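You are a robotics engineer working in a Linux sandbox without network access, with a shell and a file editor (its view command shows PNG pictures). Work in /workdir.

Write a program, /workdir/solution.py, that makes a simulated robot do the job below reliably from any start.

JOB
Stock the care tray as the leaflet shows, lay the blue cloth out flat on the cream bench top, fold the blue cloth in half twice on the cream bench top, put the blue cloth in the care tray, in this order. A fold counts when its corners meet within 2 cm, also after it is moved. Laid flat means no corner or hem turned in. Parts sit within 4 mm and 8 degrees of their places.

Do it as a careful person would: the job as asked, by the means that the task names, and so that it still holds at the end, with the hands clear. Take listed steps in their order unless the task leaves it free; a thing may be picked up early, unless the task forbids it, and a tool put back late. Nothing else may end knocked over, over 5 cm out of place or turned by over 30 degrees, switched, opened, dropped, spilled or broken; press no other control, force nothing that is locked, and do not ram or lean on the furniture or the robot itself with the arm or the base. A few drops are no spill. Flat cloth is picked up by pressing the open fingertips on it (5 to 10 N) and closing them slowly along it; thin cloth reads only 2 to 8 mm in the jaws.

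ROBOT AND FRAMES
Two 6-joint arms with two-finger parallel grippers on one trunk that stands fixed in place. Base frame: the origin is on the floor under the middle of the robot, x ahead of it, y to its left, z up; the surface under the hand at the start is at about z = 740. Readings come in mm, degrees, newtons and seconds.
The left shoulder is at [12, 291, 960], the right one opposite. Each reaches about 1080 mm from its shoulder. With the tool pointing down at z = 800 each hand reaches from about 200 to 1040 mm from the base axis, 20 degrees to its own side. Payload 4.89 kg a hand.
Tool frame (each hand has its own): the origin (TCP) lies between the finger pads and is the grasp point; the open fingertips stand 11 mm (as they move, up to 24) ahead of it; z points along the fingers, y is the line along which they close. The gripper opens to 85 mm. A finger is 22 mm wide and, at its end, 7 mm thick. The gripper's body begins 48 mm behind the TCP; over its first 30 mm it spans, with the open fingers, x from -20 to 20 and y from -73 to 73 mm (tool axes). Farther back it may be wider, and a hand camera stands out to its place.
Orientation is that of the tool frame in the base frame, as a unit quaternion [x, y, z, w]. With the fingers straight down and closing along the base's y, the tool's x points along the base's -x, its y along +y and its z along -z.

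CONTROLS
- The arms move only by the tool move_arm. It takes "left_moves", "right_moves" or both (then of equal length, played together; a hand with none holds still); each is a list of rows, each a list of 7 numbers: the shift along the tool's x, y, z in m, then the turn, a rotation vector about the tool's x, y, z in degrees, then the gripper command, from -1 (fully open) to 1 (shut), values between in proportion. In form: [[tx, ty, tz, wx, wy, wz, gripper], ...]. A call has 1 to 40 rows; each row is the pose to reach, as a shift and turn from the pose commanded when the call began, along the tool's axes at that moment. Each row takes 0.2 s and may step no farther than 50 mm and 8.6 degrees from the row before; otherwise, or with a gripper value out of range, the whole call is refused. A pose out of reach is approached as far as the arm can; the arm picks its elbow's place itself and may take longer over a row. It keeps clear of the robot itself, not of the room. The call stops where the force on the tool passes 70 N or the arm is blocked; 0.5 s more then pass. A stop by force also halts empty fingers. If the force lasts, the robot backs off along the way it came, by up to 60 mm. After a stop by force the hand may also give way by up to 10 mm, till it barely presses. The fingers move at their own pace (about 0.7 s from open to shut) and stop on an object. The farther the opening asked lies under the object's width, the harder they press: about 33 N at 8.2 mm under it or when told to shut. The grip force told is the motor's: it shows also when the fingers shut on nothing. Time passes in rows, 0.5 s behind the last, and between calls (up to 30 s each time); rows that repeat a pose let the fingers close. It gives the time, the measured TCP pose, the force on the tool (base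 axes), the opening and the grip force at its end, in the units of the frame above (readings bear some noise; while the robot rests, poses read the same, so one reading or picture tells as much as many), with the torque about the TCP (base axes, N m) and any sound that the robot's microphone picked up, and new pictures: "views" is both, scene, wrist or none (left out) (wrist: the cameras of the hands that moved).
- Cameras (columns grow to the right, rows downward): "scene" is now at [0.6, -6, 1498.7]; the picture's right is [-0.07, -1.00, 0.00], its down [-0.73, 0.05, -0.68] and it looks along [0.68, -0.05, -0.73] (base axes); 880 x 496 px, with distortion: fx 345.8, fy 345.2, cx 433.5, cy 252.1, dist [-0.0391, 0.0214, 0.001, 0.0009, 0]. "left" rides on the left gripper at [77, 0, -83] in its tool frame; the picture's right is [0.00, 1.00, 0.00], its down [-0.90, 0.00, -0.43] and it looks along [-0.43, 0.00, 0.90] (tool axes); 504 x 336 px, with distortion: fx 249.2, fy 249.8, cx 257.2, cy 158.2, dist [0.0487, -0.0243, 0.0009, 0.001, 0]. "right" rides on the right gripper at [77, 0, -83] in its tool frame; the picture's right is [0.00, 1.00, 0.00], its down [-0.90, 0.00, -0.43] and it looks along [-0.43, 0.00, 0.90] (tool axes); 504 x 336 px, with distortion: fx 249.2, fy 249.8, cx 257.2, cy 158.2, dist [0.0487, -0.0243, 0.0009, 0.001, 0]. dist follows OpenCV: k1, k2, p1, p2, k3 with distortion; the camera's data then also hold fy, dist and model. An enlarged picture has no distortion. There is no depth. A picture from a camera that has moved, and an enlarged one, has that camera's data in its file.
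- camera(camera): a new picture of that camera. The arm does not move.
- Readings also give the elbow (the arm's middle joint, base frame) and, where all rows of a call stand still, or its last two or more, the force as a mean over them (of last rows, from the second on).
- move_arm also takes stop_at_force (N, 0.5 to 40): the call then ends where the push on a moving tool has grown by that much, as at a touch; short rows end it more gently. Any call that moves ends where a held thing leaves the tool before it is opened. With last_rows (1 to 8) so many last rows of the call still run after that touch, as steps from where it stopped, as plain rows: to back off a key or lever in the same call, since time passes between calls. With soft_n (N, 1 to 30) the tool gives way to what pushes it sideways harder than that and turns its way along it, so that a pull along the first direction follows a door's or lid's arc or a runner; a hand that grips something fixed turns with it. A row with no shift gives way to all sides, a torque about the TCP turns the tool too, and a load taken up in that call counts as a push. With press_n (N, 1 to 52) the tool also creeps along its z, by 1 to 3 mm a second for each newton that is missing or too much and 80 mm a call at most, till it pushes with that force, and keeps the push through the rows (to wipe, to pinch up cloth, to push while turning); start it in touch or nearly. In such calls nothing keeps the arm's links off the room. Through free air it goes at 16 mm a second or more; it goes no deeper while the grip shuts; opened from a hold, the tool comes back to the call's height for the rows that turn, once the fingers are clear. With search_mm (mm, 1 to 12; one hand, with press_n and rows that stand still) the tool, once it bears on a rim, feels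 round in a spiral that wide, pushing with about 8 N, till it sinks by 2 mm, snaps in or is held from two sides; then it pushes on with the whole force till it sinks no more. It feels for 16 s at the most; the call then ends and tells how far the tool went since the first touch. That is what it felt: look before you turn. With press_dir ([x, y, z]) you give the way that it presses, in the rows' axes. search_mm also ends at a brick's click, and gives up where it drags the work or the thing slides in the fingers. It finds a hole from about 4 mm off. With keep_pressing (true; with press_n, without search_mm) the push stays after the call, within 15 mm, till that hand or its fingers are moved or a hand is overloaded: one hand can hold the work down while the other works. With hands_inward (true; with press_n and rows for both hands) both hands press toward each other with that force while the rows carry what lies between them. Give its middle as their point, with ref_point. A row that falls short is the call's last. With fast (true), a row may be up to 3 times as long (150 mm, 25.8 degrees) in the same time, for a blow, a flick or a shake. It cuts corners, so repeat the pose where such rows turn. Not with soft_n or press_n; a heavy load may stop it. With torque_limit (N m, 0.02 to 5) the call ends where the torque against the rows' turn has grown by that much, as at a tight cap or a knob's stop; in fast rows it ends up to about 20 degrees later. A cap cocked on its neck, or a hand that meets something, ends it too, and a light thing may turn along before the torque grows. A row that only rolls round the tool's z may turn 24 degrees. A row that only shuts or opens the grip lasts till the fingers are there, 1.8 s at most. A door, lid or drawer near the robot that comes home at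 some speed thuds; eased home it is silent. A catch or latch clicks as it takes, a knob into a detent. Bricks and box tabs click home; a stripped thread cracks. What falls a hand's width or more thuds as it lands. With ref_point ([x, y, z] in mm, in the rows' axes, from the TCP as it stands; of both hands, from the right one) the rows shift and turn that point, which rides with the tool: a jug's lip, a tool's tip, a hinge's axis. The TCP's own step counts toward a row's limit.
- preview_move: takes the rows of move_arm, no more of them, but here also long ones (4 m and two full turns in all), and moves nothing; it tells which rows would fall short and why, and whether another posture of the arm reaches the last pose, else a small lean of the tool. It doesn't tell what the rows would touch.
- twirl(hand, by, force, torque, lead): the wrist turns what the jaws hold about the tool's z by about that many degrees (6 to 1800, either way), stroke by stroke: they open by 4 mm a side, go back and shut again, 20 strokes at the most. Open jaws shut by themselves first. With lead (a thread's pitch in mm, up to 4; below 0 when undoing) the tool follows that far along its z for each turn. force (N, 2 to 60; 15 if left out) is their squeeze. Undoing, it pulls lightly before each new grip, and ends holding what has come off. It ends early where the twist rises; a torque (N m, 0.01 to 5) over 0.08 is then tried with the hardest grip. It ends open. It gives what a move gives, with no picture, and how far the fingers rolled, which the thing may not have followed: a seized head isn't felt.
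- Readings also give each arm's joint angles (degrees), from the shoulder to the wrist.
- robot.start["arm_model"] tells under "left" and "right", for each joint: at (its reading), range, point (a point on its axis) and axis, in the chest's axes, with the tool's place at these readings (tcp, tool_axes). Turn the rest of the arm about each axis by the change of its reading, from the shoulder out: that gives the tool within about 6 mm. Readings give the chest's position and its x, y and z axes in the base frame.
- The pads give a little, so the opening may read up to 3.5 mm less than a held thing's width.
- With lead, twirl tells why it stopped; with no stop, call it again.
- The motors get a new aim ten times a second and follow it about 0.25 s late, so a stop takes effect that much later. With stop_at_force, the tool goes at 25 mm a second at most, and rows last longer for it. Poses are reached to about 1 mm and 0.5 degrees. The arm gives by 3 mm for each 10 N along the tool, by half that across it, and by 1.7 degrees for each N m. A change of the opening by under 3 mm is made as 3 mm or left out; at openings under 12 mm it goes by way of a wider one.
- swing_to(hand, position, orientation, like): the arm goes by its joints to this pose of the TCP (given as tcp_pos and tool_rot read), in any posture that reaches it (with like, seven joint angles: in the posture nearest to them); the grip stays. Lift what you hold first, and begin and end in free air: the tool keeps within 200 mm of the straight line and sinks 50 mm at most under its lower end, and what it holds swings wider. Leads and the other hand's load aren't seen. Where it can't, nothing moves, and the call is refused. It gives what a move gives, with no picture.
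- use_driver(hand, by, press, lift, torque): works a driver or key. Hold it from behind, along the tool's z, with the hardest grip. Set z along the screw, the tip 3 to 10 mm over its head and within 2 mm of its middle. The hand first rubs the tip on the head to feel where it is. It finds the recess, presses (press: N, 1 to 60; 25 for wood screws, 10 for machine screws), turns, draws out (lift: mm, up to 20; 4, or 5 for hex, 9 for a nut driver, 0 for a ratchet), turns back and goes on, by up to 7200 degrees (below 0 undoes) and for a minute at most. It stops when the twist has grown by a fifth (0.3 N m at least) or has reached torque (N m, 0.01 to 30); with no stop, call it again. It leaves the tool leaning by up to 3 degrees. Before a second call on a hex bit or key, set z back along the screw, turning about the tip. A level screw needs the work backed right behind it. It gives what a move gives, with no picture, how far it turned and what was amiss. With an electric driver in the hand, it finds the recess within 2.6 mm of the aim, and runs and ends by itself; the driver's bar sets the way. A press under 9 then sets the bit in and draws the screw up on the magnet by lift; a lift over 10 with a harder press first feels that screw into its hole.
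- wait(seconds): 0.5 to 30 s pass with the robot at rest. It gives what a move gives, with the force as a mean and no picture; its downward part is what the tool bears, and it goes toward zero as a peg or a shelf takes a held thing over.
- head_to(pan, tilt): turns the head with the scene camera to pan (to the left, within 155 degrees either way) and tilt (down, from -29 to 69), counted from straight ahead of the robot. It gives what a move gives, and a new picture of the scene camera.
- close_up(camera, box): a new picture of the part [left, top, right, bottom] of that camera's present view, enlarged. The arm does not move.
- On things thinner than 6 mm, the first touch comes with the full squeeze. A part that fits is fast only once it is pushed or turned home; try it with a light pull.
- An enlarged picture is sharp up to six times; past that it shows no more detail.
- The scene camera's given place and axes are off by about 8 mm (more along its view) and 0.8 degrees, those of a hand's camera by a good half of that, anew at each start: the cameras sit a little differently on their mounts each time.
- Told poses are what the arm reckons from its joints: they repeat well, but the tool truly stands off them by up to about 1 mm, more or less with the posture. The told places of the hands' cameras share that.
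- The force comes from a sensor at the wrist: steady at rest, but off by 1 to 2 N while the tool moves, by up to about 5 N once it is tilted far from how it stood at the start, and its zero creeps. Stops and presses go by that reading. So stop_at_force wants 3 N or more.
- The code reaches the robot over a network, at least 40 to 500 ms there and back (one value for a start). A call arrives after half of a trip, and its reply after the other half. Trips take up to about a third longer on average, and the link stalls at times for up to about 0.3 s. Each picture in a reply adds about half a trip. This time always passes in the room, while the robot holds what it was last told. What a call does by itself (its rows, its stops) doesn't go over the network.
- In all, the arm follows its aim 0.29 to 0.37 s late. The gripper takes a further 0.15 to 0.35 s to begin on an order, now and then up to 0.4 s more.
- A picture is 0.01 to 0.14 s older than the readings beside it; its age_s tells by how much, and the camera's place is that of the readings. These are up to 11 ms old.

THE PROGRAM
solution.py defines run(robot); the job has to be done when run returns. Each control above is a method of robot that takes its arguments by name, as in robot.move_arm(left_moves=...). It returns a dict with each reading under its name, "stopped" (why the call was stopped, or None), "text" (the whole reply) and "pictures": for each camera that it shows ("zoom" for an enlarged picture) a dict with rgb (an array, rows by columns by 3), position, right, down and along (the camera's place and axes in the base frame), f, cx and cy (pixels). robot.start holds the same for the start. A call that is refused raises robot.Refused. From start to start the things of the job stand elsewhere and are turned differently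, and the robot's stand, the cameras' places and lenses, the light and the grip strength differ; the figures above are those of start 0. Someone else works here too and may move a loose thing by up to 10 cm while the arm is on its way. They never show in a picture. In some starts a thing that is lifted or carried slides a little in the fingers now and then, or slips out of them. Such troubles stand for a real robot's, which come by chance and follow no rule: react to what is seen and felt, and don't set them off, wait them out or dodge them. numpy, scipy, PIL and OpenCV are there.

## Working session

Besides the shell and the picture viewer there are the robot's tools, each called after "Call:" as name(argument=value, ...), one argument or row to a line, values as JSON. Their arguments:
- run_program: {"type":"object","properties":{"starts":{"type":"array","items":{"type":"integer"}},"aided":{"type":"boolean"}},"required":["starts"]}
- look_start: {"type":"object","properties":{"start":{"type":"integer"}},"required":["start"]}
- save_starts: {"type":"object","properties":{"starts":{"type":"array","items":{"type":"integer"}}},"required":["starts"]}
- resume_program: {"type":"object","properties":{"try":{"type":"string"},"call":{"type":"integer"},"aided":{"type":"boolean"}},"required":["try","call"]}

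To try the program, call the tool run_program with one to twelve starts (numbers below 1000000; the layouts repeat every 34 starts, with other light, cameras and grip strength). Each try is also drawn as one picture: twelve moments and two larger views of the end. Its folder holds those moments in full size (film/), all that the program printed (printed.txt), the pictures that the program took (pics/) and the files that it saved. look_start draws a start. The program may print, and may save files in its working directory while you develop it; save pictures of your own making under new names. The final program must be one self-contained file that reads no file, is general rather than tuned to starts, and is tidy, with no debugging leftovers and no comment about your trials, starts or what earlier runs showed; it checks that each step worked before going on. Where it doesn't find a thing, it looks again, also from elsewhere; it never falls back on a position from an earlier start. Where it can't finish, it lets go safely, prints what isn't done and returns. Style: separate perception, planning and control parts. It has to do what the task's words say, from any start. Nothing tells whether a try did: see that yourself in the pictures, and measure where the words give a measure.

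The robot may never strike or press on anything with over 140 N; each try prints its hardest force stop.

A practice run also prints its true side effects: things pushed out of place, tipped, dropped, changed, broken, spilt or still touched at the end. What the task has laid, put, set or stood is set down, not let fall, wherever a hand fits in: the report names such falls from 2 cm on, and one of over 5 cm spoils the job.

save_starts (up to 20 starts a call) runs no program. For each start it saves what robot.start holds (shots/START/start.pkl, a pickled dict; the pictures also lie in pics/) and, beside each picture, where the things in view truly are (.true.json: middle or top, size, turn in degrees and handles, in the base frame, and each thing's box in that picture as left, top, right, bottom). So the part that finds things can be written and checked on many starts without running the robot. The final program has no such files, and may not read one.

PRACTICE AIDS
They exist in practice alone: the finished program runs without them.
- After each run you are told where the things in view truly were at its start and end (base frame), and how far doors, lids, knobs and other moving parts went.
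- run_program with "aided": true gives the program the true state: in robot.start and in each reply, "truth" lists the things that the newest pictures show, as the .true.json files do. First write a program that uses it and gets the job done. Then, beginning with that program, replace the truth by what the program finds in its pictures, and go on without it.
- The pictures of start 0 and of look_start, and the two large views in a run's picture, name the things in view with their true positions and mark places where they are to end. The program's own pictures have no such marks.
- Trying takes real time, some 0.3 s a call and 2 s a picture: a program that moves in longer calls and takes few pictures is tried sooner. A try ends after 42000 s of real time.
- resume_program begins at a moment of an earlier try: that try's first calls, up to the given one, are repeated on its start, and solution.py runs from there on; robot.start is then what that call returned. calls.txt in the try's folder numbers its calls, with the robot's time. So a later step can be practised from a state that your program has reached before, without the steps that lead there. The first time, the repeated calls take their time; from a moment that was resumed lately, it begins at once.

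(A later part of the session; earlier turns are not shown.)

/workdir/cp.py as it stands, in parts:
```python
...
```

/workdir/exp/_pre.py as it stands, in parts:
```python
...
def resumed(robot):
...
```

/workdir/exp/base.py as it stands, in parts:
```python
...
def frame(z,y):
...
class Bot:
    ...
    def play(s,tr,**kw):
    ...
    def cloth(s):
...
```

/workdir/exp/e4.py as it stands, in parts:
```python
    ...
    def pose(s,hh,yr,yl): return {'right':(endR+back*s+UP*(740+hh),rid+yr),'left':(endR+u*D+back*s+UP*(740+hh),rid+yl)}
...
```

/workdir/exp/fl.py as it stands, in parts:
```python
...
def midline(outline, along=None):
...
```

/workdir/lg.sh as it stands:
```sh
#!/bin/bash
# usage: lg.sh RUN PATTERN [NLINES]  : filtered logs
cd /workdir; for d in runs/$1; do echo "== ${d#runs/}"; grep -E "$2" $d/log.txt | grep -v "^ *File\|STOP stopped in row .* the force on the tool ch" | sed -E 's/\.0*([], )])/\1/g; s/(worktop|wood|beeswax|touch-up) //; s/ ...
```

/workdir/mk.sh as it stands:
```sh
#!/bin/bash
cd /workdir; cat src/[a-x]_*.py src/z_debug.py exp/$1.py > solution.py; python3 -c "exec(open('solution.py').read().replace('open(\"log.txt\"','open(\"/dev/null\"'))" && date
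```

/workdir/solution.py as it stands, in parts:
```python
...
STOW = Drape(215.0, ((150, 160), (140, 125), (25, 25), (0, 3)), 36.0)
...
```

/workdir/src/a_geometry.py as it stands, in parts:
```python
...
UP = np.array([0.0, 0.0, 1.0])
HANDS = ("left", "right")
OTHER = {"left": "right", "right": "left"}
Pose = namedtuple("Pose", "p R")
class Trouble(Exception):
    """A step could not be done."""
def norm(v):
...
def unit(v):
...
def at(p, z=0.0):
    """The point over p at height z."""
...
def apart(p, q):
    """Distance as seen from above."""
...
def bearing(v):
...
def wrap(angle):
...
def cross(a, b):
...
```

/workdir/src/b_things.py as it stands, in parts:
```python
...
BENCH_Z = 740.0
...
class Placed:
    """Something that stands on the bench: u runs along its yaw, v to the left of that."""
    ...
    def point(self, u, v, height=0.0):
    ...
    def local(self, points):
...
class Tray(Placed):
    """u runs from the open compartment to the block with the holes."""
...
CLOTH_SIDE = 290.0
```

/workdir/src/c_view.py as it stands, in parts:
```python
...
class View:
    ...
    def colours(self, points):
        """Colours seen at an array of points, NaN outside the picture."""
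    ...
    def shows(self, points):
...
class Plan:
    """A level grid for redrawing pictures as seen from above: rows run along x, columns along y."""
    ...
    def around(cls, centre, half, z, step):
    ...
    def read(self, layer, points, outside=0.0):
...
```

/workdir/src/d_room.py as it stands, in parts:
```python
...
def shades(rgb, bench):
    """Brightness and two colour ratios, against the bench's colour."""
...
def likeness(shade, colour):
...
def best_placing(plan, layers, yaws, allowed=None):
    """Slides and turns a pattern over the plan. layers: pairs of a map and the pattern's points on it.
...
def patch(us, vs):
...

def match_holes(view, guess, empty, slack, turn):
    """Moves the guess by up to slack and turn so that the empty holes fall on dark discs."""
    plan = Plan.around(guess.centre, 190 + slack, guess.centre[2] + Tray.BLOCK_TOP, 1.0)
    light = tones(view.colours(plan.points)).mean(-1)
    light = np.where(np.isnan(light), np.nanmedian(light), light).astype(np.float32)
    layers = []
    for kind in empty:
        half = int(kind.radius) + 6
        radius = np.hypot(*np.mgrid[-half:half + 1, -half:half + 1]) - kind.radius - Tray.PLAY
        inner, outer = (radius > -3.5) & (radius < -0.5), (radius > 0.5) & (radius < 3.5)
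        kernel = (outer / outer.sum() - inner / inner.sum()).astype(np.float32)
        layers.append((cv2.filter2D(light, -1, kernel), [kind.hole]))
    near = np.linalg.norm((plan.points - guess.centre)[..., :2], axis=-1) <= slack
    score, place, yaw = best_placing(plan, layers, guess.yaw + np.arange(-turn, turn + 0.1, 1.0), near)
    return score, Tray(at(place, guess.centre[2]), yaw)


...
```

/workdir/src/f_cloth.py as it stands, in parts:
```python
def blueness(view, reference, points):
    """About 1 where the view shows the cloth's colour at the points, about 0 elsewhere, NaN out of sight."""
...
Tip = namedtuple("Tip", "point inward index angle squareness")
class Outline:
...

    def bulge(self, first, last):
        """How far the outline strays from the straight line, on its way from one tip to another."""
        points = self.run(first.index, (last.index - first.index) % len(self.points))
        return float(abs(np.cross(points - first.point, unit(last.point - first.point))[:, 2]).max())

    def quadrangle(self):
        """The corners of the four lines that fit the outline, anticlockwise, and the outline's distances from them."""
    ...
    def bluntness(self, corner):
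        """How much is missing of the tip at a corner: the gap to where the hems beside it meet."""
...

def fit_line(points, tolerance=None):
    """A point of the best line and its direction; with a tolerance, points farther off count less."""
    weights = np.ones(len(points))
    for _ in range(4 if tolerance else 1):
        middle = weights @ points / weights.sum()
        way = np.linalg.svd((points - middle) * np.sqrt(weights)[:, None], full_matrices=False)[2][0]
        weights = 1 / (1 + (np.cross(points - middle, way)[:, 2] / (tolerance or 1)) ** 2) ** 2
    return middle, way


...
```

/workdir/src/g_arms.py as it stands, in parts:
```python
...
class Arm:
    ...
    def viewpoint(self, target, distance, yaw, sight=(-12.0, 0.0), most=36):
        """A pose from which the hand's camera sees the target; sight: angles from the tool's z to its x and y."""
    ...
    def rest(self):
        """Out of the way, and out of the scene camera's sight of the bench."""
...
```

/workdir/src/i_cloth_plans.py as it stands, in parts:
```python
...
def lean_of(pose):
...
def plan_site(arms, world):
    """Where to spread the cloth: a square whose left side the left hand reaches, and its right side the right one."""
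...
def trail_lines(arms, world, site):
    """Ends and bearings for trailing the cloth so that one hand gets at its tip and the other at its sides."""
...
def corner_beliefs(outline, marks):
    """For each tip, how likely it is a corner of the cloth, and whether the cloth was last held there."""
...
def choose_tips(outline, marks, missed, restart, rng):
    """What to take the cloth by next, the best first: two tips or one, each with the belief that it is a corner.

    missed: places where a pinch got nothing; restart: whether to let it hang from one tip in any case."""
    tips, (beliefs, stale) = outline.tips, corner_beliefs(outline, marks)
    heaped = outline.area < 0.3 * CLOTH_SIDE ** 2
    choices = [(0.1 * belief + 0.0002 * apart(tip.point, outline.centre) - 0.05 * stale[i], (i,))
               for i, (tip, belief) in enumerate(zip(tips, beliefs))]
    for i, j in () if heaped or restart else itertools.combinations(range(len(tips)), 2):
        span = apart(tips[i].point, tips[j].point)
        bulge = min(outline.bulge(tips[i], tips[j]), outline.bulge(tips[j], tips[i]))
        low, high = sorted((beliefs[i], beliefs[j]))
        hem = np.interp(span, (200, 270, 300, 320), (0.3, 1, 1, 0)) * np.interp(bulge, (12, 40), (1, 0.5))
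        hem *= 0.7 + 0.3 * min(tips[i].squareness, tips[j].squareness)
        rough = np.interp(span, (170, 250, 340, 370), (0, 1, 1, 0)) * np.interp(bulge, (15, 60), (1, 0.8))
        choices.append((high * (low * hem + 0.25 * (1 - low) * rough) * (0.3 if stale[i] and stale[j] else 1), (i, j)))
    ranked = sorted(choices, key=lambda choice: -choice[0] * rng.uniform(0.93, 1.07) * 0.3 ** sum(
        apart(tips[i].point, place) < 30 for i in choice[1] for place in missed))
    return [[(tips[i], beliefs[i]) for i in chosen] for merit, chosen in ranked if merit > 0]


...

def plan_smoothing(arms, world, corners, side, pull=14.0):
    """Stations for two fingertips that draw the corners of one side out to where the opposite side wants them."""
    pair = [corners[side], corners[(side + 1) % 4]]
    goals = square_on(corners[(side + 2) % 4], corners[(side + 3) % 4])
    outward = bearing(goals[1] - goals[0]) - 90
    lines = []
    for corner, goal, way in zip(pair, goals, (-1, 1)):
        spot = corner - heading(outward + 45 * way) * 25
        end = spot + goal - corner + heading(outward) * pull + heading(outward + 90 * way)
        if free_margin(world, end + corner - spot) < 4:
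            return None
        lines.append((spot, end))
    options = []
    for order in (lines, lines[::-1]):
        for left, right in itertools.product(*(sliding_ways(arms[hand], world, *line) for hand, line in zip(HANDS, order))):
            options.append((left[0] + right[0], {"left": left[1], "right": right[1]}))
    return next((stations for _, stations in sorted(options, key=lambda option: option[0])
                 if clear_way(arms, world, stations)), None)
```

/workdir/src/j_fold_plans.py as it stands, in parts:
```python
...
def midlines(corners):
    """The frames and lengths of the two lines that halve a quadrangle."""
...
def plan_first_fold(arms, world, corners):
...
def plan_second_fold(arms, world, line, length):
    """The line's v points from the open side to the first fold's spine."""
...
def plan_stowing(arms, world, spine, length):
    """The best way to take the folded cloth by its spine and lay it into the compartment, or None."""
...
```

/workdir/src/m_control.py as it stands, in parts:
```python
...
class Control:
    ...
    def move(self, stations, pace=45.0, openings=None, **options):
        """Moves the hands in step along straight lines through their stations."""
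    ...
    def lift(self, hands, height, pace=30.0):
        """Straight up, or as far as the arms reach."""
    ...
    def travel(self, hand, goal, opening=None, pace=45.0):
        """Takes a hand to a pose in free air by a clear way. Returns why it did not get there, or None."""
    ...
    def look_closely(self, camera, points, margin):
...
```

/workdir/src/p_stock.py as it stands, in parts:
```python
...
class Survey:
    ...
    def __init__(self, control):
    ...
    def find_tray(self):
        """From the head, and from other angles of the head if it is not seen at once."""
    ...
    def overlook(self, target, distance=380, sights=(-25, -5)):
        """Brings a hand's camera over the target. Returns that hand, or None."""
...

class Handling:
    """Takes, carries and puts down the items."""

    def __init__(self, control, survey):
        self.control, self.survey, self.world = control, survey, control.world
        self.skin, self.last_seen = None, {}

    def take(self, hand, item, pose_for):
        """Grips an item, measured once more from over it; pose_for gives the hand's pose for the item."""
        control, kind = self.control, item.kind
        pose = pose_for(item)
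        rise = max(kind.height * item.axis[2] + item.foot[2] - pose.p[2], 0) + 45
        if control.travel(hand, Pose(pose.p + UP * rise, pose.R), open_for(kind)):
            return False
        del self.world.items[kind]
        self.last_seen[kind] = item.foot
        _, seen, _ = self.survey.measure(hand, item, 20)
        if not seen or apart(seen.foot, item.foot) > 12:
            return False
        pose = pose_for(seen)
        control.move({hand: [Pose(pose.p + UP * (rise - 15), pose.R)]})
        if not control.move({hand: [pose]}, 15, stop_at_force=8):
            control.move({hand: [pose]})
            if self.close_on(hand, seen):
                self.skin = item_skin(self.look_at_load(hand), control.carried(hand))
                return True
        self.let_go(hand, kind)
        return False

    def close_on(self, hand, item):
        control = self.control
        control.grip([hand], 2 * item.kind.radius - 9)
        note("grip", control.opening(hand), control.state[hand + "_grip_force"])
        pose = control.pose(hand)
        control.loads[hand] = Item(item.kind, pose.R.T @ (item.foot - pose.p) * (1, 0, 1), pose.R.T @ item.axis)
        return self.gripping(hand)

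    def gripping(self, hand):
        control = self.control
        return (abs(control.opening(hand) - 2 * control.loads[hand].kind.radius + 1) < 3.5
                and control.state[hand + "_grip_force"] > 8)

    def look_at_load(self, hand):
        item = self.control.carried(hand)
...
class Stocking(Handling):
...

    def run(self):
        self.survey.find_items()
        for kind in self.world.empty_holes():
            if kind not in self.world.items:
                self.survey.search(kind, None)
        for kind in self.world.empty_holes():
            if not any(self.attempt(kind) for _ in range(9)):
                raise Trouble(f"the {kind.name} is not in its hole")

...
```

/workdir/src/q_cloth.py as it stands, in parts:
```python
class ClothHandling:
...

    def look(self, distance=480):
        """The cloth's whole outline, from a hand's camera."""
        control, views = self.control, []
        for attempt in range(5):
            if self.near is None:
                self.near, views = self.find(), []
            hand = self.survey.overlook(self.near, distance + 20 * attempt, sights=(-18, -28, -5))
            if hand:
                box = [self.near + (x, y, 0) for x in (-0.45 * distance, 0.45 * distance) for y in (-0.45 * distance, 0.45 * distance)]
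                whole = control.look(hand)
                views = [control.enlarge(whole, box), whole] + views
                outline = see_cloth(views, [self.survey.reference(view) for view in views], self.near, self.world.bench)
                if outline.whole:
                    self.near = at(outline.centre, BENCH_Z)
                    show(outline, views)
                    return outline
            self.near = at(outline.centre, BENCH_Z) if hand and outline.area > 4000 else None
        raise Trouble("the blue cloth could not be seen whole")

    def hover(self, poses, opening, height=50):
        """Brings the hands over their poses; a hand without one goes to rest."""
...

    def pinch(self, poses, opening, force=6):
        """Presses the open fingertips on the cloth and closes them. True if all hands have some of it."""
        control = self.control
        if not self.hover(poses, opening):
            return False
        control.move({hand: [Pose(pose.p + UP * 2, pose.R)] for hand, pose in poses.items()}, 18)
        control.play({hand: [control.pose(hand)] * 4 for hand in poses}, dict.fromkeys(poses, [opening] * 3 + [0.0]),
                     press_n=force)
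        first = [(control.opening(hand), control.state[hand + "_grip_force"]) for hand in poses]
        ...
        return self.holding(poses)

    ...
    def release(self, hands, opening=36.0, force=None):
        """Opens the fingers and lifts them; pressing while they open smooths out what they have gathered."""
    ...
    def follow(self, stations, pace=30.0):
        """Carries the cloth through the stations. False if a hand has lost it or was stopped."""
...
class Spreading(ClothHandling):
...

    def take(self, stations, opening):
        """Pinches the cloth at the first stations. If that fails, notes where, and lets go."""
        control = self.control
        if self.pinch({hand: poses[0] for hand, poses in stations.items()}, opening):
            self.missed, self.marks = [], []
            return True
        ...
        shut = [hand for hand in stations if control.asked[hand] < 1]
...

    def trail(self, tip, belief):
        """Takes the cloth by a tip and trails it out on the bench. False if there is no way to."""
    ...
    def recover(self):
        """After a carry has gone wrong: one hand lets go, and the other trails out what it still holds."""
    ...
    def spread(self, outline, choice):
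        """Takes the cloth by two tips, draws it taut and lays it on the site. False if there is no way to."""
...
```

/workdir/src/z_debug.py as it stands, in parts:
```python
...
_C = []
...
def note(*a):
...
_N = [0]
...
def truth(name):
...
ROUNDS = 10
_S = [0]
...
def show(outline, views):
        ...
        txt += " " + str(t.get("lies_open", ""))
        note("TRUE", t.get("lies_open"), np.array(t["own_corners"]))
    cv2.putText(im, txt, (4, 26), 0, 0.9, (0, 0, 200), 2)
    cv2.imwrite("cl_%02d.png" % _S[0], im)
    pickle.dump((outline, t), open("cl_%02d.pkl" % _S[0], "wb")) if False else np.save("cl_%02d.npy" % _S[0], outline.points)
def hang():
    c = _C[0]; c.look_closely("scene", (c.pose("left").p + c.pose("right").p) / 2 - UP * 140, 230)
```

View /workdir/v/a.png

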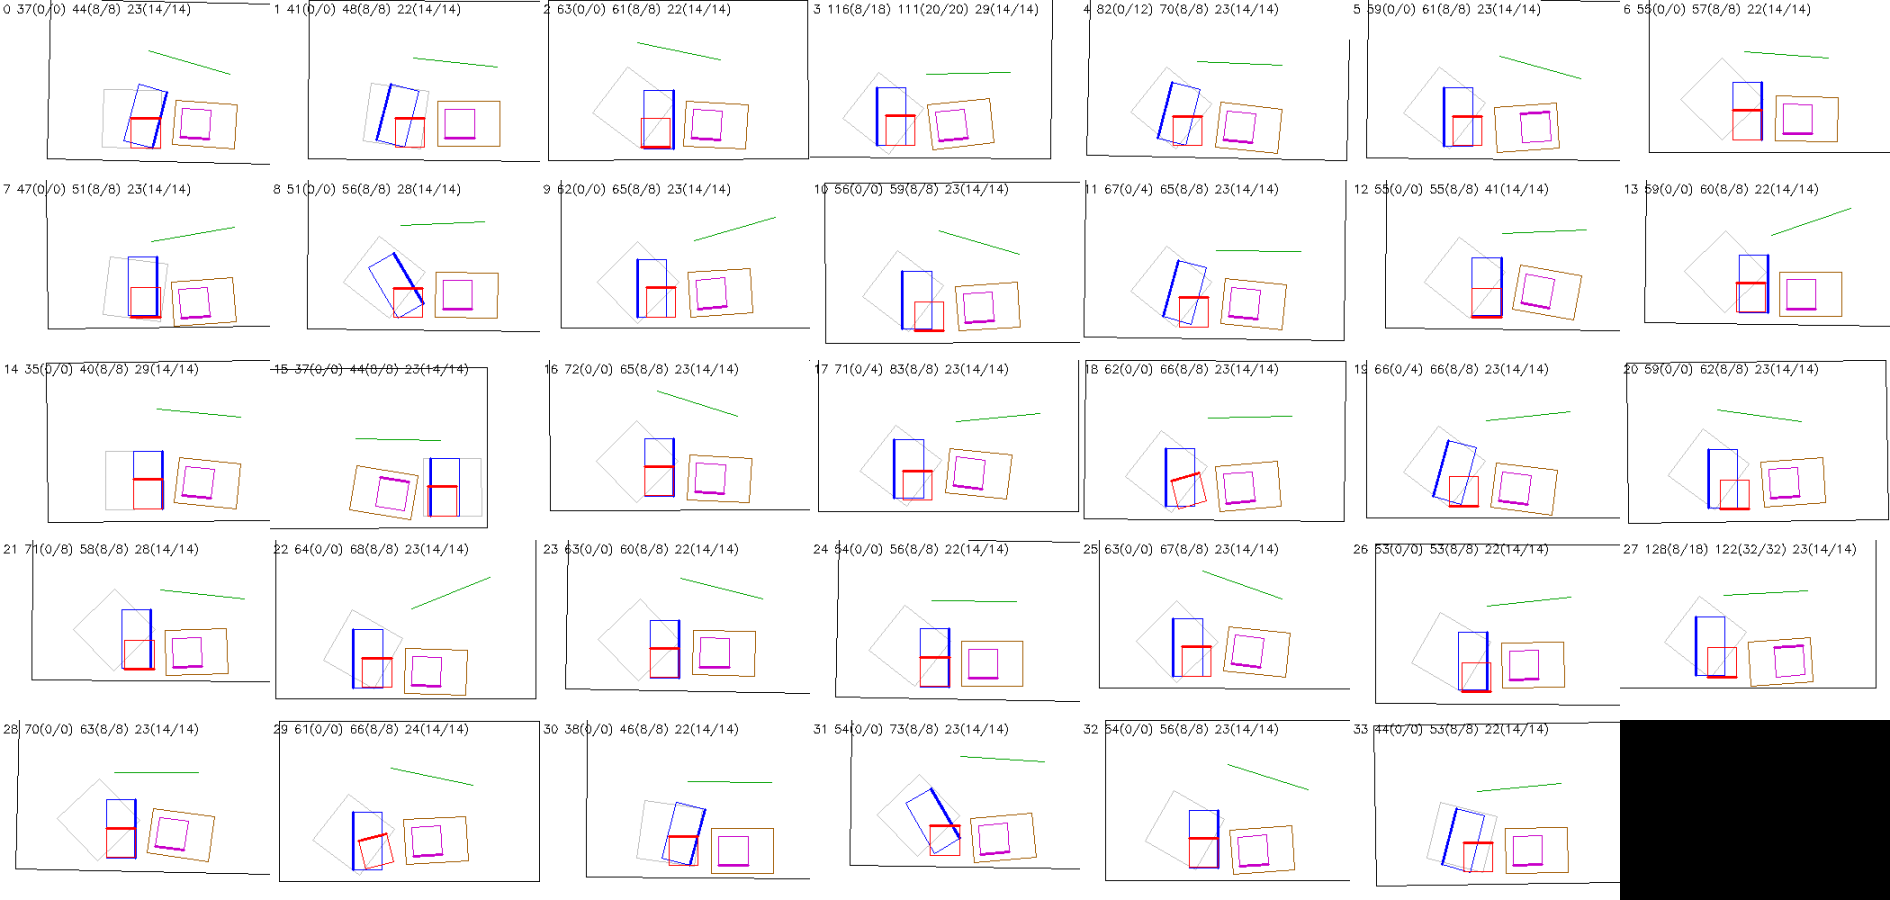

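```bash
cd /workdir && python3 - <<'P'
p='src/i_cloth_plans.py'; s=open(p).read()
s=s.replace('''    tips, (beliefs, stale) = outline.tips, corner_beliefs(outline, marks)
    heaped = outline.area < 0.3 * CLOTH_SIDE ** 2
''','''    tips, (beliefs, stale) = list(outline.tips), corner_beliefs(outline, marks)
    heaped = outline.area < 0.3 * CLOTH_SIDE ** 2
''')
s=s.replace('''    ranked = sorted(choices''','''    if len(marks) == 1 and any(stale):
        head = stale.index(True)
        tail = max(tips, key=lambda tip: apart(tip.point, tips[head].point))
        # Hems near the tail of a trailed cloth lie beyond its side corners, which a pinch would crease.
        for tip in (outline.edge(tail.index + way * 80) for way in (1, -1)) if beliefs[head] > 0.9 else ():
            choices.append((np.interp(apart(tip.point, tips[head].point), (280, 330), (0.26, 0.36)), (head, len(tips))))
            tips, beliefs = tips + [tip], beliefs + [0.02]
    ranked = sorted(choices''')
s=s.replace("def plan_smoothing(arms, world, corners, side, pull=14.0):","def plan_smoothing(arms, world, corners, side, pull):")
s=s.replace('''draw the corners of one side out to where the opposite side wants them."""''','''draw the corners of one side out to a square, and on by pull. Or None."""''')
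s+='''

def smoothing_order(corners, first, done):
    """The sides in the order in which to draw them. first: a place near the best one; done: bearings drawn so far."""
    def cost(side):
        a, b, c, d = np.roll(corners, -side, 0)
        slack = CLOTH_SIDE - min(apart(a, d), apart(b, c), apart(a, b))
        repeats = sum(abs(wrap(bearing(b - a) - each)) < 40 for each in done)
        return 12 * repeats - slack - 15 * (first is not None and apart((a + b) / 2, first) < 80)

    return sorted(range(4), key=cost)
'''
open(p,'w').write(s)

p='src/f_cloth.py'; s=open(p).read()
s=s.replace('''    def bulge(self, first, last):''','''    def edge(self, index):
        """Any point of the outline, as a tip."""
        points = self.run(index - 15, 31)
        return Tip(points[15], bearing(points[-1] - points[0]) + 90, index % len(self.points), 180.0, 0.0)

    def bulge(self, first, last):''')
s=s.replace('''

def fit_line(''','''
    def is_open(self):
        """Whether it shows four corners, so that smoothing can do the rest."""
        corners = self.corners()
        return (self.area > 0.82 * CLOTH_SIDE ** 2 and min(side_lengths(corners)) > 0.85 * CLOTH_SIDE
                and max(map(self.bluntness, corners)) < 11)

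    def is_flat(self, leeway=0.0):
        """Whether it is the whole square, with no corner or hem turned in."""
        corners = self.corners()
        return (self.area > (CLOTH_SIDE - 1.5 - leeway) ** 2 and min(side_lengths(corners)) > CLOTH_SIDE - 5 - 2 * leeway
                and abs(apart(*corners[::2]) - apart(*corners[1::2])) < 12 + 4 * leeway and max(map(self.bluntness, corners)) < 8)

    def agrees(self, views, references):
        """Whether the views show the cloth just inside this outline and none just outside it."""
        points = self.points[::5]
        outward = np.cross(np.roll(points, -2, 0) - np.roll(points, 2, 0), UP)
        outward *= 9 / np.linalg.norm(outward, axis=1, keepdims=True)
        wrong, seen = 0, 0
        for view, reference in zip(views, references):
            shown = view.shows(points - outward) & view.shows(points + outward)
            bare = likeness(shades(view.colours(points - outward), reference), "bench") > 0.1
            wrong += (shown & (bare | (blueness(view, reference, points + outward) > 0.7))).sum()
            seen += shown.sum()
        note("agrees", wrong, seen)
        return wrong <= 0.3 * seen


def side_lengths(corners):
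    return [apart(first, last) for first, last in zip(corners, np.roll(corners, -1, 0))]


def fit_line(''',1)
open(p,'w').write(s)

p='src/d_room.py'; s=open(p).read()
s=s.replace('''def match_holes(''','''def tray_border(inset, height):
    """Points round the tray in its own axes."""
    u, v = np.array(Tray.HALF) - inset
    flat = np.vstack([patch((-u, u), np.linspace(-100, 100, 14)), patch(np.linspace(-140, 140, 20), (-v, v))])
    return np.column_stack([flat, [height] * len(flat)])


def tray_unmoved(view, reference, tray):
    """Whether the view, as far as it goes, shows no bench just inside the tray's border and no wood just outside it."""
    def shown(inset, height, colour):
        points = tray.centre + tray_border(inset, height) @ tray.axes
        return view.shows(points) & (likeness(shades(view.colours(points), reference), colour) > 0.3)

    wrong = (shown(7, 33, "bench") | (shown(-14, 0, "wood") & shown(-14, Tray.RIM, "wood"))).sum()
    if wrong: note("tray wrong", wrong)
    return wrong < 8


def match_border(view, reference, guess):
    """Moves the guess a little so that its border fits the wood in a view from above."""
    plan = Plan.around(guess.centre, 230, BENCH_Z + 36, 1.5)
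    wood = (likeness(shades(view.colours(plan.points), reference), "wood") > 0.1) * 1.0
    layers = [(layer, tray_border(inset, 0)[:, :2]) for layer, inset in ((wood, 2), (wood, 5), (1 - wood, -2), (1 - wood, -5))]
    near = np.linalg.norm((plan.points - guess.centre)[..., :2], axis=-1) < 25
    _, place, yaw = best_placing(plan, layers, guess.yaw + np.arange(-6, 6.1, 0.5), near)
    return Tray(at(place, BENCH_Z), yaw)


def match_holes(''',1)
open(p,'w').write(s)

p='src/p_stock.py'; s=open(p).read()
s=s.replace('''

class Handling:''','''
    def watch_tray(self, view):
        """Finds the stocked tray anew if the view shows that it has been moved. True if it had to."""
        control, world = self.control, self.world
        if tray_unmoved(view, self.reference(view), world.tray):
            return False
        control.rest()
        self.find_tray()
        hand = self.overlook(world.tray.centre, 420, (-8, -25))
        if hand:
            above = control.look(hand)
            world.tray = match_border(above, self.reference(above), world.tray)
        t = truth("care tray"); note("TRAY ANEW", world.tray.centre, world.tray.yaw, t and (t["centre"], t["yaw"]))
        return True


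class Handling:''',1)
open(p,'w').write(s)

p='src/q_cloth.py'; s=open(p).read()
s=s.replace('''                if outline.whole:
                    self.near = at(outline.centre, BENCH_Z)
                    show(outline, views)
''','''                if outline.whole:
                    self.near = at(outline.centre, BENCH_Z)
                    show(outline, views)
                    self.survey.watch_tray(whole)
''')
s=s.replace("def look(self, distance=480):","def look(self, distance=480, height=2.0):")
s=s.replace("self.near, self.world.bench)\n","self.near, self.world.bench,\n                                    BENCH_Z + height)\n")
s=s.replace('''    def pinch(self, poses, opening, force=6):
        """Presses the open fingertips on the cloth and closes them. True if all hands have some of it."""
        control = self.control
        if not self.hover(poses, opening):
            return False
        control.move({hand: [Pose(pose.p + UP * 2, pose.R)] for hand, pose in poses.items()}, 18)
''','''    def unmoved(self, outline):
        """Whether the hands' cameras see the flat cloth where it was."""
        views = [self.control.look(hand) for hand in HANDS]
        return outline.agrees(views, [self.survey.reference(view) for view in views])

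    def pinch(self, poses, opening, force=6, thickness=2.0):
        """Presses the open fingertips on the cloth and closes them. True if all hands have some of it."""
        control = self.control
        control.move({hand: [Pose(pose.p + UP * thickness, pose.R)] for hand, pose in poses.items()}, 18)
''')
s=s.replace('''        if self.pinch({hand: poses[0] for hand, poses in stations.items()}, opening):
''','''        firsts = {hand: poses[0] for hand, poses in stations.items()}
        if self.hover(firsts, opening) and self.pinch(firsts, opening):
''')
a=s.index("    def run(self):\n        self.world.heap = None"); b=s.index("    def take(self, stations, opening):")
s=s[:a]+'''    def __init__(self, control, survey):
        super().__init__(control, survey)
        self.site = self.lines = self.planned_for = None
        self.marks, self.missed, self.random = [], [], np.random.default_rng(0)

    def choose_site(self):
        if self.planned_for is not self.world.tray:
            self.site, self.planned_for = plan_site(self.arms, self.world), self.world.tray
            if self.site is None:
                raise Trouble("there is no room to spread the cloth")
            self.lines = trail_lines(self.arms, self.world, self.site)
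            note("site", self.site.centre, self.site.yaw)

    def lay_flat(self):
        """Returns the outline of the flat cloth."""
        self.world.heap, areas = None, []
        for _ in range(ROUNDS):
            outline = self.smooth(self.look())
            if outline.is_open() and outline.is_flat(2.5):
                note("FLAT")
                return outline
            self.choose_site()
            areas = areas + [outline.area] if len(self.marks) == 2 else []
            stuck = len(areas) >= 3 and areas[-1] < min(1.05 * max(areas[:-2]), 0.75 * CLOTH_SIDE ** 2)
            choices = choose_tips(outline, self.marks, self.missed, stuck, self.random)
            if not any(self.spread(outline, choice) if len(choice) == 2 else self.trail(*choice[0]) for choice in choices):
                raise Trouble("the cloth is out of reach")
        raise Trouble("the cloth is not laid out flat")

    def smooth(self, outline):
        """Draws the corners of an open cloth outward till it is flat. Returns its outline."""
        done = []
        while len(done) < 4 and outline.is_open() and not outline.is_flat():
            corners = outline.corners()
            held = np.mean([mark.point for mark in self.marks], 0) if self.marks and not done else None
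            plans = ((side, plan_smoothing(self.arms, self.world, corners, side, pull))
                     for side in smoothing_order(corners, held, done) for pull in (14, 7, 2))
            side, stations = next((plan for plan in plans if plan[1]), (0, None))
            if not stations:
                break
            done.append(bearing(corners[(side + 1) % 4] - corners[side]))
            note("SMOOTH", done[-1] - 90)
            if self.hover({hand: poses[0] for hand, poses in stations.items()}, 0.0) and self.unmoved(outline):
                self.slide(stations)
            outline = self.look()
        return outline

    def slide(self, stations):
        """Presses the fingertips lightly on the cloth and slides them from their first station to their second."""
        control = self.control
        control.move({hand: [Pose(poses[0].p + UP * 3, poses[0].R)] for hand, poses in stations.items()}, 18)
        shifts = {hand: last.p - first.p for hand, (first, last) in stations.items()}
        shares = np.r_[0, 0, np.linspace(0, 1, 2 + int(max(map(norm, shifts.values())) / 5)), 1]
        control.play({hand: [Pose(control.pose(hand).p + share * shift, control.pose(hand).R) for share in shares]
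                      for hand, shift in shifts.items()}, press_n=3)
        control.lift(stations, 50, 25)

'''+s[b:]
s+='''

class Folding(Spreading):
    """Folds the flat cloth twice and lays it in the tray."""

    def drape(self, outline, plan, style, opening=36.0):
        """Pinches the cloth with both hands, lifts it, lays it down and lets go.

        True if that went well, False if not, and None if the cloth was left as it lay."""
        control, firsts = self.control, {hand: poses[0] for hand, poses in plan.stations.items()}
        note("DRAPE", plan.cost, plan.place.centre, plan.place.yaw, [(lean_of(p[0]), lean_of(p[-1])) for p in plan.stations.values()])
        if not (self.hover(firsts, style.opening) and self.unmoved(outline)):
            return None
        before = own()
        if not self.pinch(firsts, style.opening, style.force):
            self.release(HANDS, style.opening, 5)
            return False
        drawn(before, firsts)
        laid = self.follow({hand: poses[1:-3] for hand, poses in plan.stations.items()}, 25)
        hung()
        if not (laid and self.follow({hand: poses[-3:] for hand, poses in plan.stations.items()}, 20)):
            self.recover()
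            return False
        onward = plan.place.axes[0] * opening / 2
        control.play({hand: [Pose(poses[-1].p + onward + UP * opening / 2 * abs(poses[-1].R[2, 1]), poses[-1].R)] * 2
                      for hand, poses in plan.stations.items()}, dict.fromkeys(HANDS, opening))
        control.lift(HANDS, 60, 20)
        self.near, self.marks = at(plan.place.point(-50, 0), BENCH_Z), []
        return True

    def fold_once(self, outline):
        plan = plan_first_fold(self.arms, self.world, outline.quadrangle()[0] * (1, 1, 0) + UP * BENCH_Z)
        if not plan or not self.drape(outline, plan, FIRST_FOLD):
            return None
        outline = self.look(400, 4)
        report("fold1", plan.place, outline)
        return outline, plan.place

    def fold_again(self, outline, spine):
        line, length = min(midlines(outline.quadrangle()[0] * (1, 1, 0) + UP * BENCH_Z), key=lambda midline: midline[1])
        line = Placed(line.centre, line.yaw + 180 * (line.axes[1] @ spine.axes[0] < 0))
        plan = plan_second_fold(self.arms, self.world, line, length)
        if not plan or not self.drape(outline, plan, SECOND_FOLD):
            return None
        outline = self.look(300, 6)
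        report("fold2", plan.place, outline)
        return outline, plan.place

    def stow(self, outline, spine):
        corners = outline.quadrangle()[0] * (1, 1, 0) + UP * BENCH_Z
        first, last = max(zip(corners, np.roll(corners, -1, 0)), key=lambda side: (side[0] + side[1]) @ spine.axes[0])
        plan = plan_stowing(self.arms, self.world, Placed((first + last) / 2, bearing(last - first) - 90), apart(first, last))
        if not plan or not self.drape(outline, plan, STOW, 24.0):
            return None
        outline = self.look(330, 12)
        report("stow", plan.place, outline)
        return outline, plan.place
'''
open(p,'w').write(s)

p='src/z_debug.py'; s=open(p).read()
s=s.replace('''        note("TRUE", t.get("lies_open"), np.array(t["own_corners"]))
''','''        note("TRUE", t.get("lies_open"), np.array(t["own_corners"]))
    if outline.area > 0.78 * 290 ** 2:
        C = outline.corners()
        note("FACT", outline.area / 290 ** 2, t and t["lies_open"], "sides", np.array(side_lengths(C)).round(), "skew", apart(*C[::2]) - apart(*C[1::2]), "blunt", np.array([outline.bluntness(c) for c in C]).round())
''')
a=s.index("def hang():")
s=s[:a]+'''def hang(): pass
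def own():
    t = truth("blue cloth"); return np.array(t["own_corners"], float) if t else None
def drawn(before, firsts):
    if before is None: return
    _C[0].look("left"); now = own()
    if now is None: return
    f = Placed((firsts["left"].p + firsts["right"].p) / 2, bearing(firsts["left"].p - firsts["right"].p) - 90)
    note("drawn", f.local(before)[:, :2].round(), "du", (f.local(now) - f.local(before))[:, 0].round())
def hung():
    c = _C[0]
    if c.state.get("truth") is None: return
    m = (c.pose("left").p + c.pose("right").p) / 2; c.look_closely("scene", m - UP * 70, 170)
    if own() is not None: note("PIC", _N[0], "hang", Placed(m, bearing(c.pose("left").p - m) - 90).local(own()).round())
def report(tag, frame, outline):
    C = own(); Q, miss = outline.quadrangle(); K = outline.corners(); k = int(np.argmax([(Q[i] + Q[(i + 1) % 4]) @ frame.axes[0] for i in range(4)]))
    sil = ("sil", np.roll(side_lengths(Q), -k).round(), np.roll(side_lengths(K), -k).round(), miss.max(), outline.area / 290 ** 2)
    if C is None: return note("GAP", tag, *sil)
    L = frame.local(C); D = np.linalg.norm(C[:, None] - C[None], axis=2)
    pairs = sorted((D[i, j], i, j) for i in range(4) for j in range(i))
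    if pairs[2][0] > 100:
        out = []
        for d, i, j in sorted(pairs[:2], key=lambda p: -L[p[1], 1]):
            lo, hi = sorted((i, j), key=lambda k: C[k, 2]); out.append((round(d), (L[hi] - L[lo]).round()))
        note("GAP", tag, out, *sil)
    else:
        o = np.argsort(C[:, 2], kind="stable"); note("GAP", tag, round(D.max()), o, (L[o] - L[o[0]])[1:].round(), *sil)
    pickle.dump((tag, frame.centre, frame.yaw, outline.points, C), open("gap_%02d.pkl" % _S[0], "wb"))
'''
open(p,'w').write(s)
P
cat > exp/g1.py <<'E'
def run(robot):
    try:
        control, survey = resumed(robot); f = Folding(control, survey)
        o = f.lay_flat(); f.choose_site()
        r = f.fold_once(o); r = r and f.fold_again(*r); r = r and f.stow(*r)
    except Exception:
        note(traceback.format_exc())
E
./res.sh g1 019_start1 019_start3 019_start4 019_start6
```

```text
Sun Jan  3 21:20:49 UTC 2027
```

Call:
resume_program(
  try="019_start1",
  call=179,
  aided=true,
)

```text
start 1: the program ran to its end; ended at 513 s after 72 calls; force stops 0; side effects: none; picture: runs/044_start1/film.png
truly, at the start (base frame, mm): care tray middle [660.0, -220.0, 760.0], turned -90.0 degrees; worktop oil bottle middle [703.0, -525.0, 793.0], turned -90.0 degrees; wood soap bottle middle [539.0, -427.0, 789.0], turned -2.0 degrees; beeswax jar middle [886.0, -215.0, 766.0], turned -69.0 degrees; touch-up stick middle [895.0, -307.0, 775.0], turned -139.0 degrees; touch-up pen middle [897.0, -132.0, 776.0], turned -73.0 degrees; blue cloth middle [661.0, 143.0, 757.0], its own corners [[657.0, 269.0, 741.0], [666.0, 164.0, 740.0], [752.0, 32.0, 741.0], [601.0, 159.0, 741.0]], 26% lying open; cream bench top top [880.0, -50.0, 740.0], turned -90.0 degrees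; care tray top [660.0, -174.0, 746.0], turned -90.0 degrees
truly, at the end (base frame, mm): care tray middle [660.0, -220.0, 760.0], turned -90.0 degrees; worktop oil bottle middle [703.0, -525.0, 793.0], turned -90.0 degrees; wood soap bottle middle [539.0, -427.0, 789.0], turned -2.0 degrees; beeswax jar middle [886.0, -215.0, 766.0], turned -69.0 degrees; touch-up stick middle [895.0, -307.0, 775.0], turned -139.0 degrees; touch-up pen middle [897.0, -132.0, 776.0], turned -73.0 degrees; blue cloth middle [669.0, -180.0, 750.0], its own corners [[606.0, -255.0, 752.0], [620.0, -252.0, 748.0], [614.0, -266.0, 752.0], [598.0, -250.0, 755.0]], 26% lying open; cream bench top top [880.0, -50.0, 740.0], turned -90.0 degrees; care tray top [660.0, -174.0, 746.0], turned -90.0 degrees; care kit leaflet middle [1058.0, -144.0, 873.0], turned -95.0 degrees
```

```bash
cd /workdir && W=220 ./lg.sh '044*' '.'; ./tp.sh 4 400 044
```

```text
== 044_start1
383 #7 TRUE 0.94 [[852,289,748],[816,7,741],[531,35,741],[572,318,744]]
383 #7 FACT 0.97 0.94 sides [287,279,281,281] skew 16.1 blunt [-1,5,-1,-2]
383 #7 SMOOTH -95.0
391 #11 agrees 1 107
404 #18 TRUE 0.97 [[861,266,748],[824,-23,741],[536,12,741],[576,303,741]]
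404 #18 FACT 1 0.97 sides [286,288,288,290] skew 6.89 blunt [-1,4,-1,-0]
404 #18 FLAT
404 #18 site [700,144,740] -7.75
404 #18 DRAPE 40.1 [714.8,199.9,740] 75 ((0 0) (0 0))
414 #22 agrees 0 176
423 #25 pinched ((2.80 5.80) (3.60 6.10)) ((left 2.40 4 0) (right 2.40 3.40 0))
423 #26 drawn [[-144,146],[148,142],[146,-148],[-148,-142]] du [17,-18,-17,16]
427 #29 PIC 29 hang [[-9,145,-157],[-6,140,-153],[8,-150,-157],[7,-142,-157]]
440 #36 TRUE 0.50 [[826,42,741],[822,42,741],[539,114,745],[541,117,744]]
440 #36 GAP fold1 ((4 [-3,1,1]) (4 [1,-4,0])) sil [290,145,292,143] [293,143,295,132] 4.82 0.50
440 #36 DRAPE 47.1 [669.8,71.1,740] 0 ((0 0) (8 8))
452 #40 agrees 17 251
462 #43 pinched ((3.60 6) (6.40 7.80)) ((left 3.20 6 0) (right 2.80 20.9 8))
462 #44 drawn [[149,-70],[145,-71],[-147,-76],[-146,-73]] du [-19,-22,19,19]
467 #47 PIC 47 hang [[3,-75,-158],[7,-71,-147],[-23,-79,-149],[-21,-68,-157]]
479 #54 TRUE 0.26 [[545,-2,748],[560,-7,744],[547,-8,749],[541,1,749]]
479 #54 GAP fold2 21 [1,0,2,3] [[-15,5,4],[-13,-1,5],[-19,8,5]] sil [150,150,142,151] [148,147,145,145] 4.43 0.27
479 #54 DRAPE 13.9 [714.5,-174,746] 0 ((0 0) (8 8))
487 #58 agrees 3 191
493 #61 pinched ((4.80 21.1) (3.20 20.8)) ((left 3.20 20.8 0) (right 2.80 21 8))
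493 #62 drawn [[-134,-65],[-120,-71],[-133,-71],[-138,-62]] du [20,21,21,16]
498 #65 PIC 65 hang [[-4,-76,-150],[17,-69,-146],[-17,-89,-132],[-14,-69,-149]]
513 #72 TRUE 0.26 [[606,-255,752],[620,-252,748],[614,-266,752],[598,-250,755]]
513 #72 GAP stow 23 [1,0,2,3] [[-14,-3,4],[-6,-14,4],[-22,2,7]] sil [142,148,153,159] [141,146,148,140] 9.22 0.27
```

View /workdir/v/a.png

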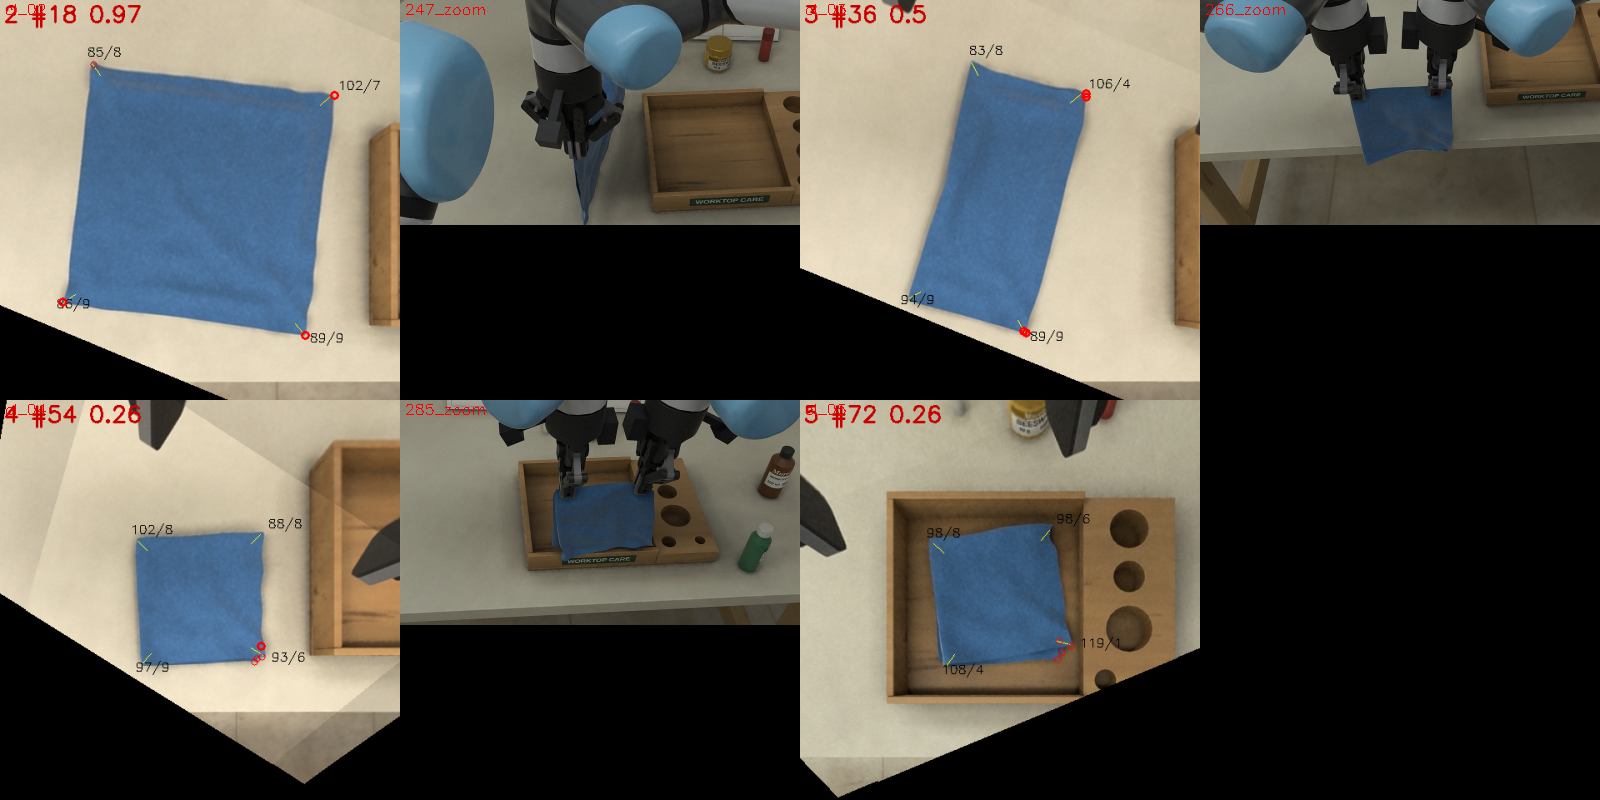

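```bash
cd /workdir && cat > exp/g2.py <<'E'
def run(robot):
    try:
        control, survey = resumed(robot); f = Folding(control, survey)
        o = f.lay_flat(); C = own()
        for c, yaws in ((C[0], (-10, 80)), (C[1], (-10, -100)), (C[2], (-10,)), (C[3], (-10,))):
            for yaw in yaws:
                h = "left" if c[1] > 100 else "right"
                p = f.arms[h].viewpoint(c, 150, yaw, (-52, 0))
                if p is None or p.p[2] < 775: p = f.arms[h].viewpoint(c, 200, yaw, (-52, 0))
                control.rest([OTHER[h]]); note(control.travel(h, p, 85), p.p); control.look_closely(h, c + unit(C.mean(0) - c) * 20, 36); note("PIC", _N[0], c)
    except Exception:
        note(traceback.format_exc())
E
./res.sh g2 019_start1 019_start3 019_start4 019_start6
```

```text
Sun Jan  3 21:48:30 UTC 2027
```

Call:
resume_program(
  try="019_start1",
  call=179,
  aided=true,
)

```text
start 1: the program ran to its end; ended at 433 s after 38 calls; force stops 0; side effects: none; picture: runs/045_start1/film.png
truly, at the start (base frame, mm): care tray middle [660.0, -220.0, 760.0], turned -90.0 degrees; worktop oil bottle middle [703.0, -525.0, 793.0], turned -90.0 degrees; wood soap bottle middle [539.0, -427.0, 789.0], turned -2.0 degrees; beeswax jar middle [886.0, -215.0, 766.0], turned -69.0 degrees; touch-up stick middle [895.0, -307.0, 775.0], turned -139.0 degrees; touch-up pen middle [897.0, -132.0, 776.0], turned -73.0 degrees; blue cloth middle [661.0, 143.0, 757.0], its own corners [[657.0, 269.0, 741.0], [666.0, 164.0, 740.0], [752.0, 32.0, 741.0], [601.0, 159.0, 741.0]], 26% lying open; cream bench top top [880.0, -50.0, 740.0], turned -90.0 degrees; care tray top [660.0, -174.0, 746.0], turned -90.0 degrees
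truly, at the end (base frame, mm): care tray middle [660.0, -220.0, 760.0], turned -90.0 degrees; worktop oil bottle middle [703.0, -525.0, 793.0], turned -90.0 degrees; wood soap bottle middle [539.0, -427.0, 789.0], turned -2.0 degrees; beeswax jar middle [886.0, -215.0, 766.0], turned -69.0 degrees; touch-up stick middle [895.0, -307.0, 775.0], turned -139.0 degrees; touch-up pen middle [897.0, -132.0, 776.0], turned -73.0 degrees; blue cloth middle [699.0, 139.0, 742.0], its own corners [[862.0, 265.0, 748.0], [824.0, -23.0, 741.0], [536.0, 12.0, 741.0], [576.0, 304.0, 741.0]], 97% lying open; cream bench top top [880.0, -50.0, 740.0], turned -90.0 degrees; care tray top [660.0, -174.0, 746.0], turned -90.0 degrees
```

```bash
cd /workdir && W=220 ./lg.sh '045*' 'PIC|Error'; ./tp.sh 4 480 045
```

```text
== 045_start1
407 #21 PIC 21 [862,265,748]
410 #24 PIC 24 [862,265,748]
419 #28 PIC 28 [824,-23,741]
423 #31 PIC 31 [824,-23,741]
426 #34 PIC 34 [536,12,741]
432 #38 PIC 38 [576,304,741]
```

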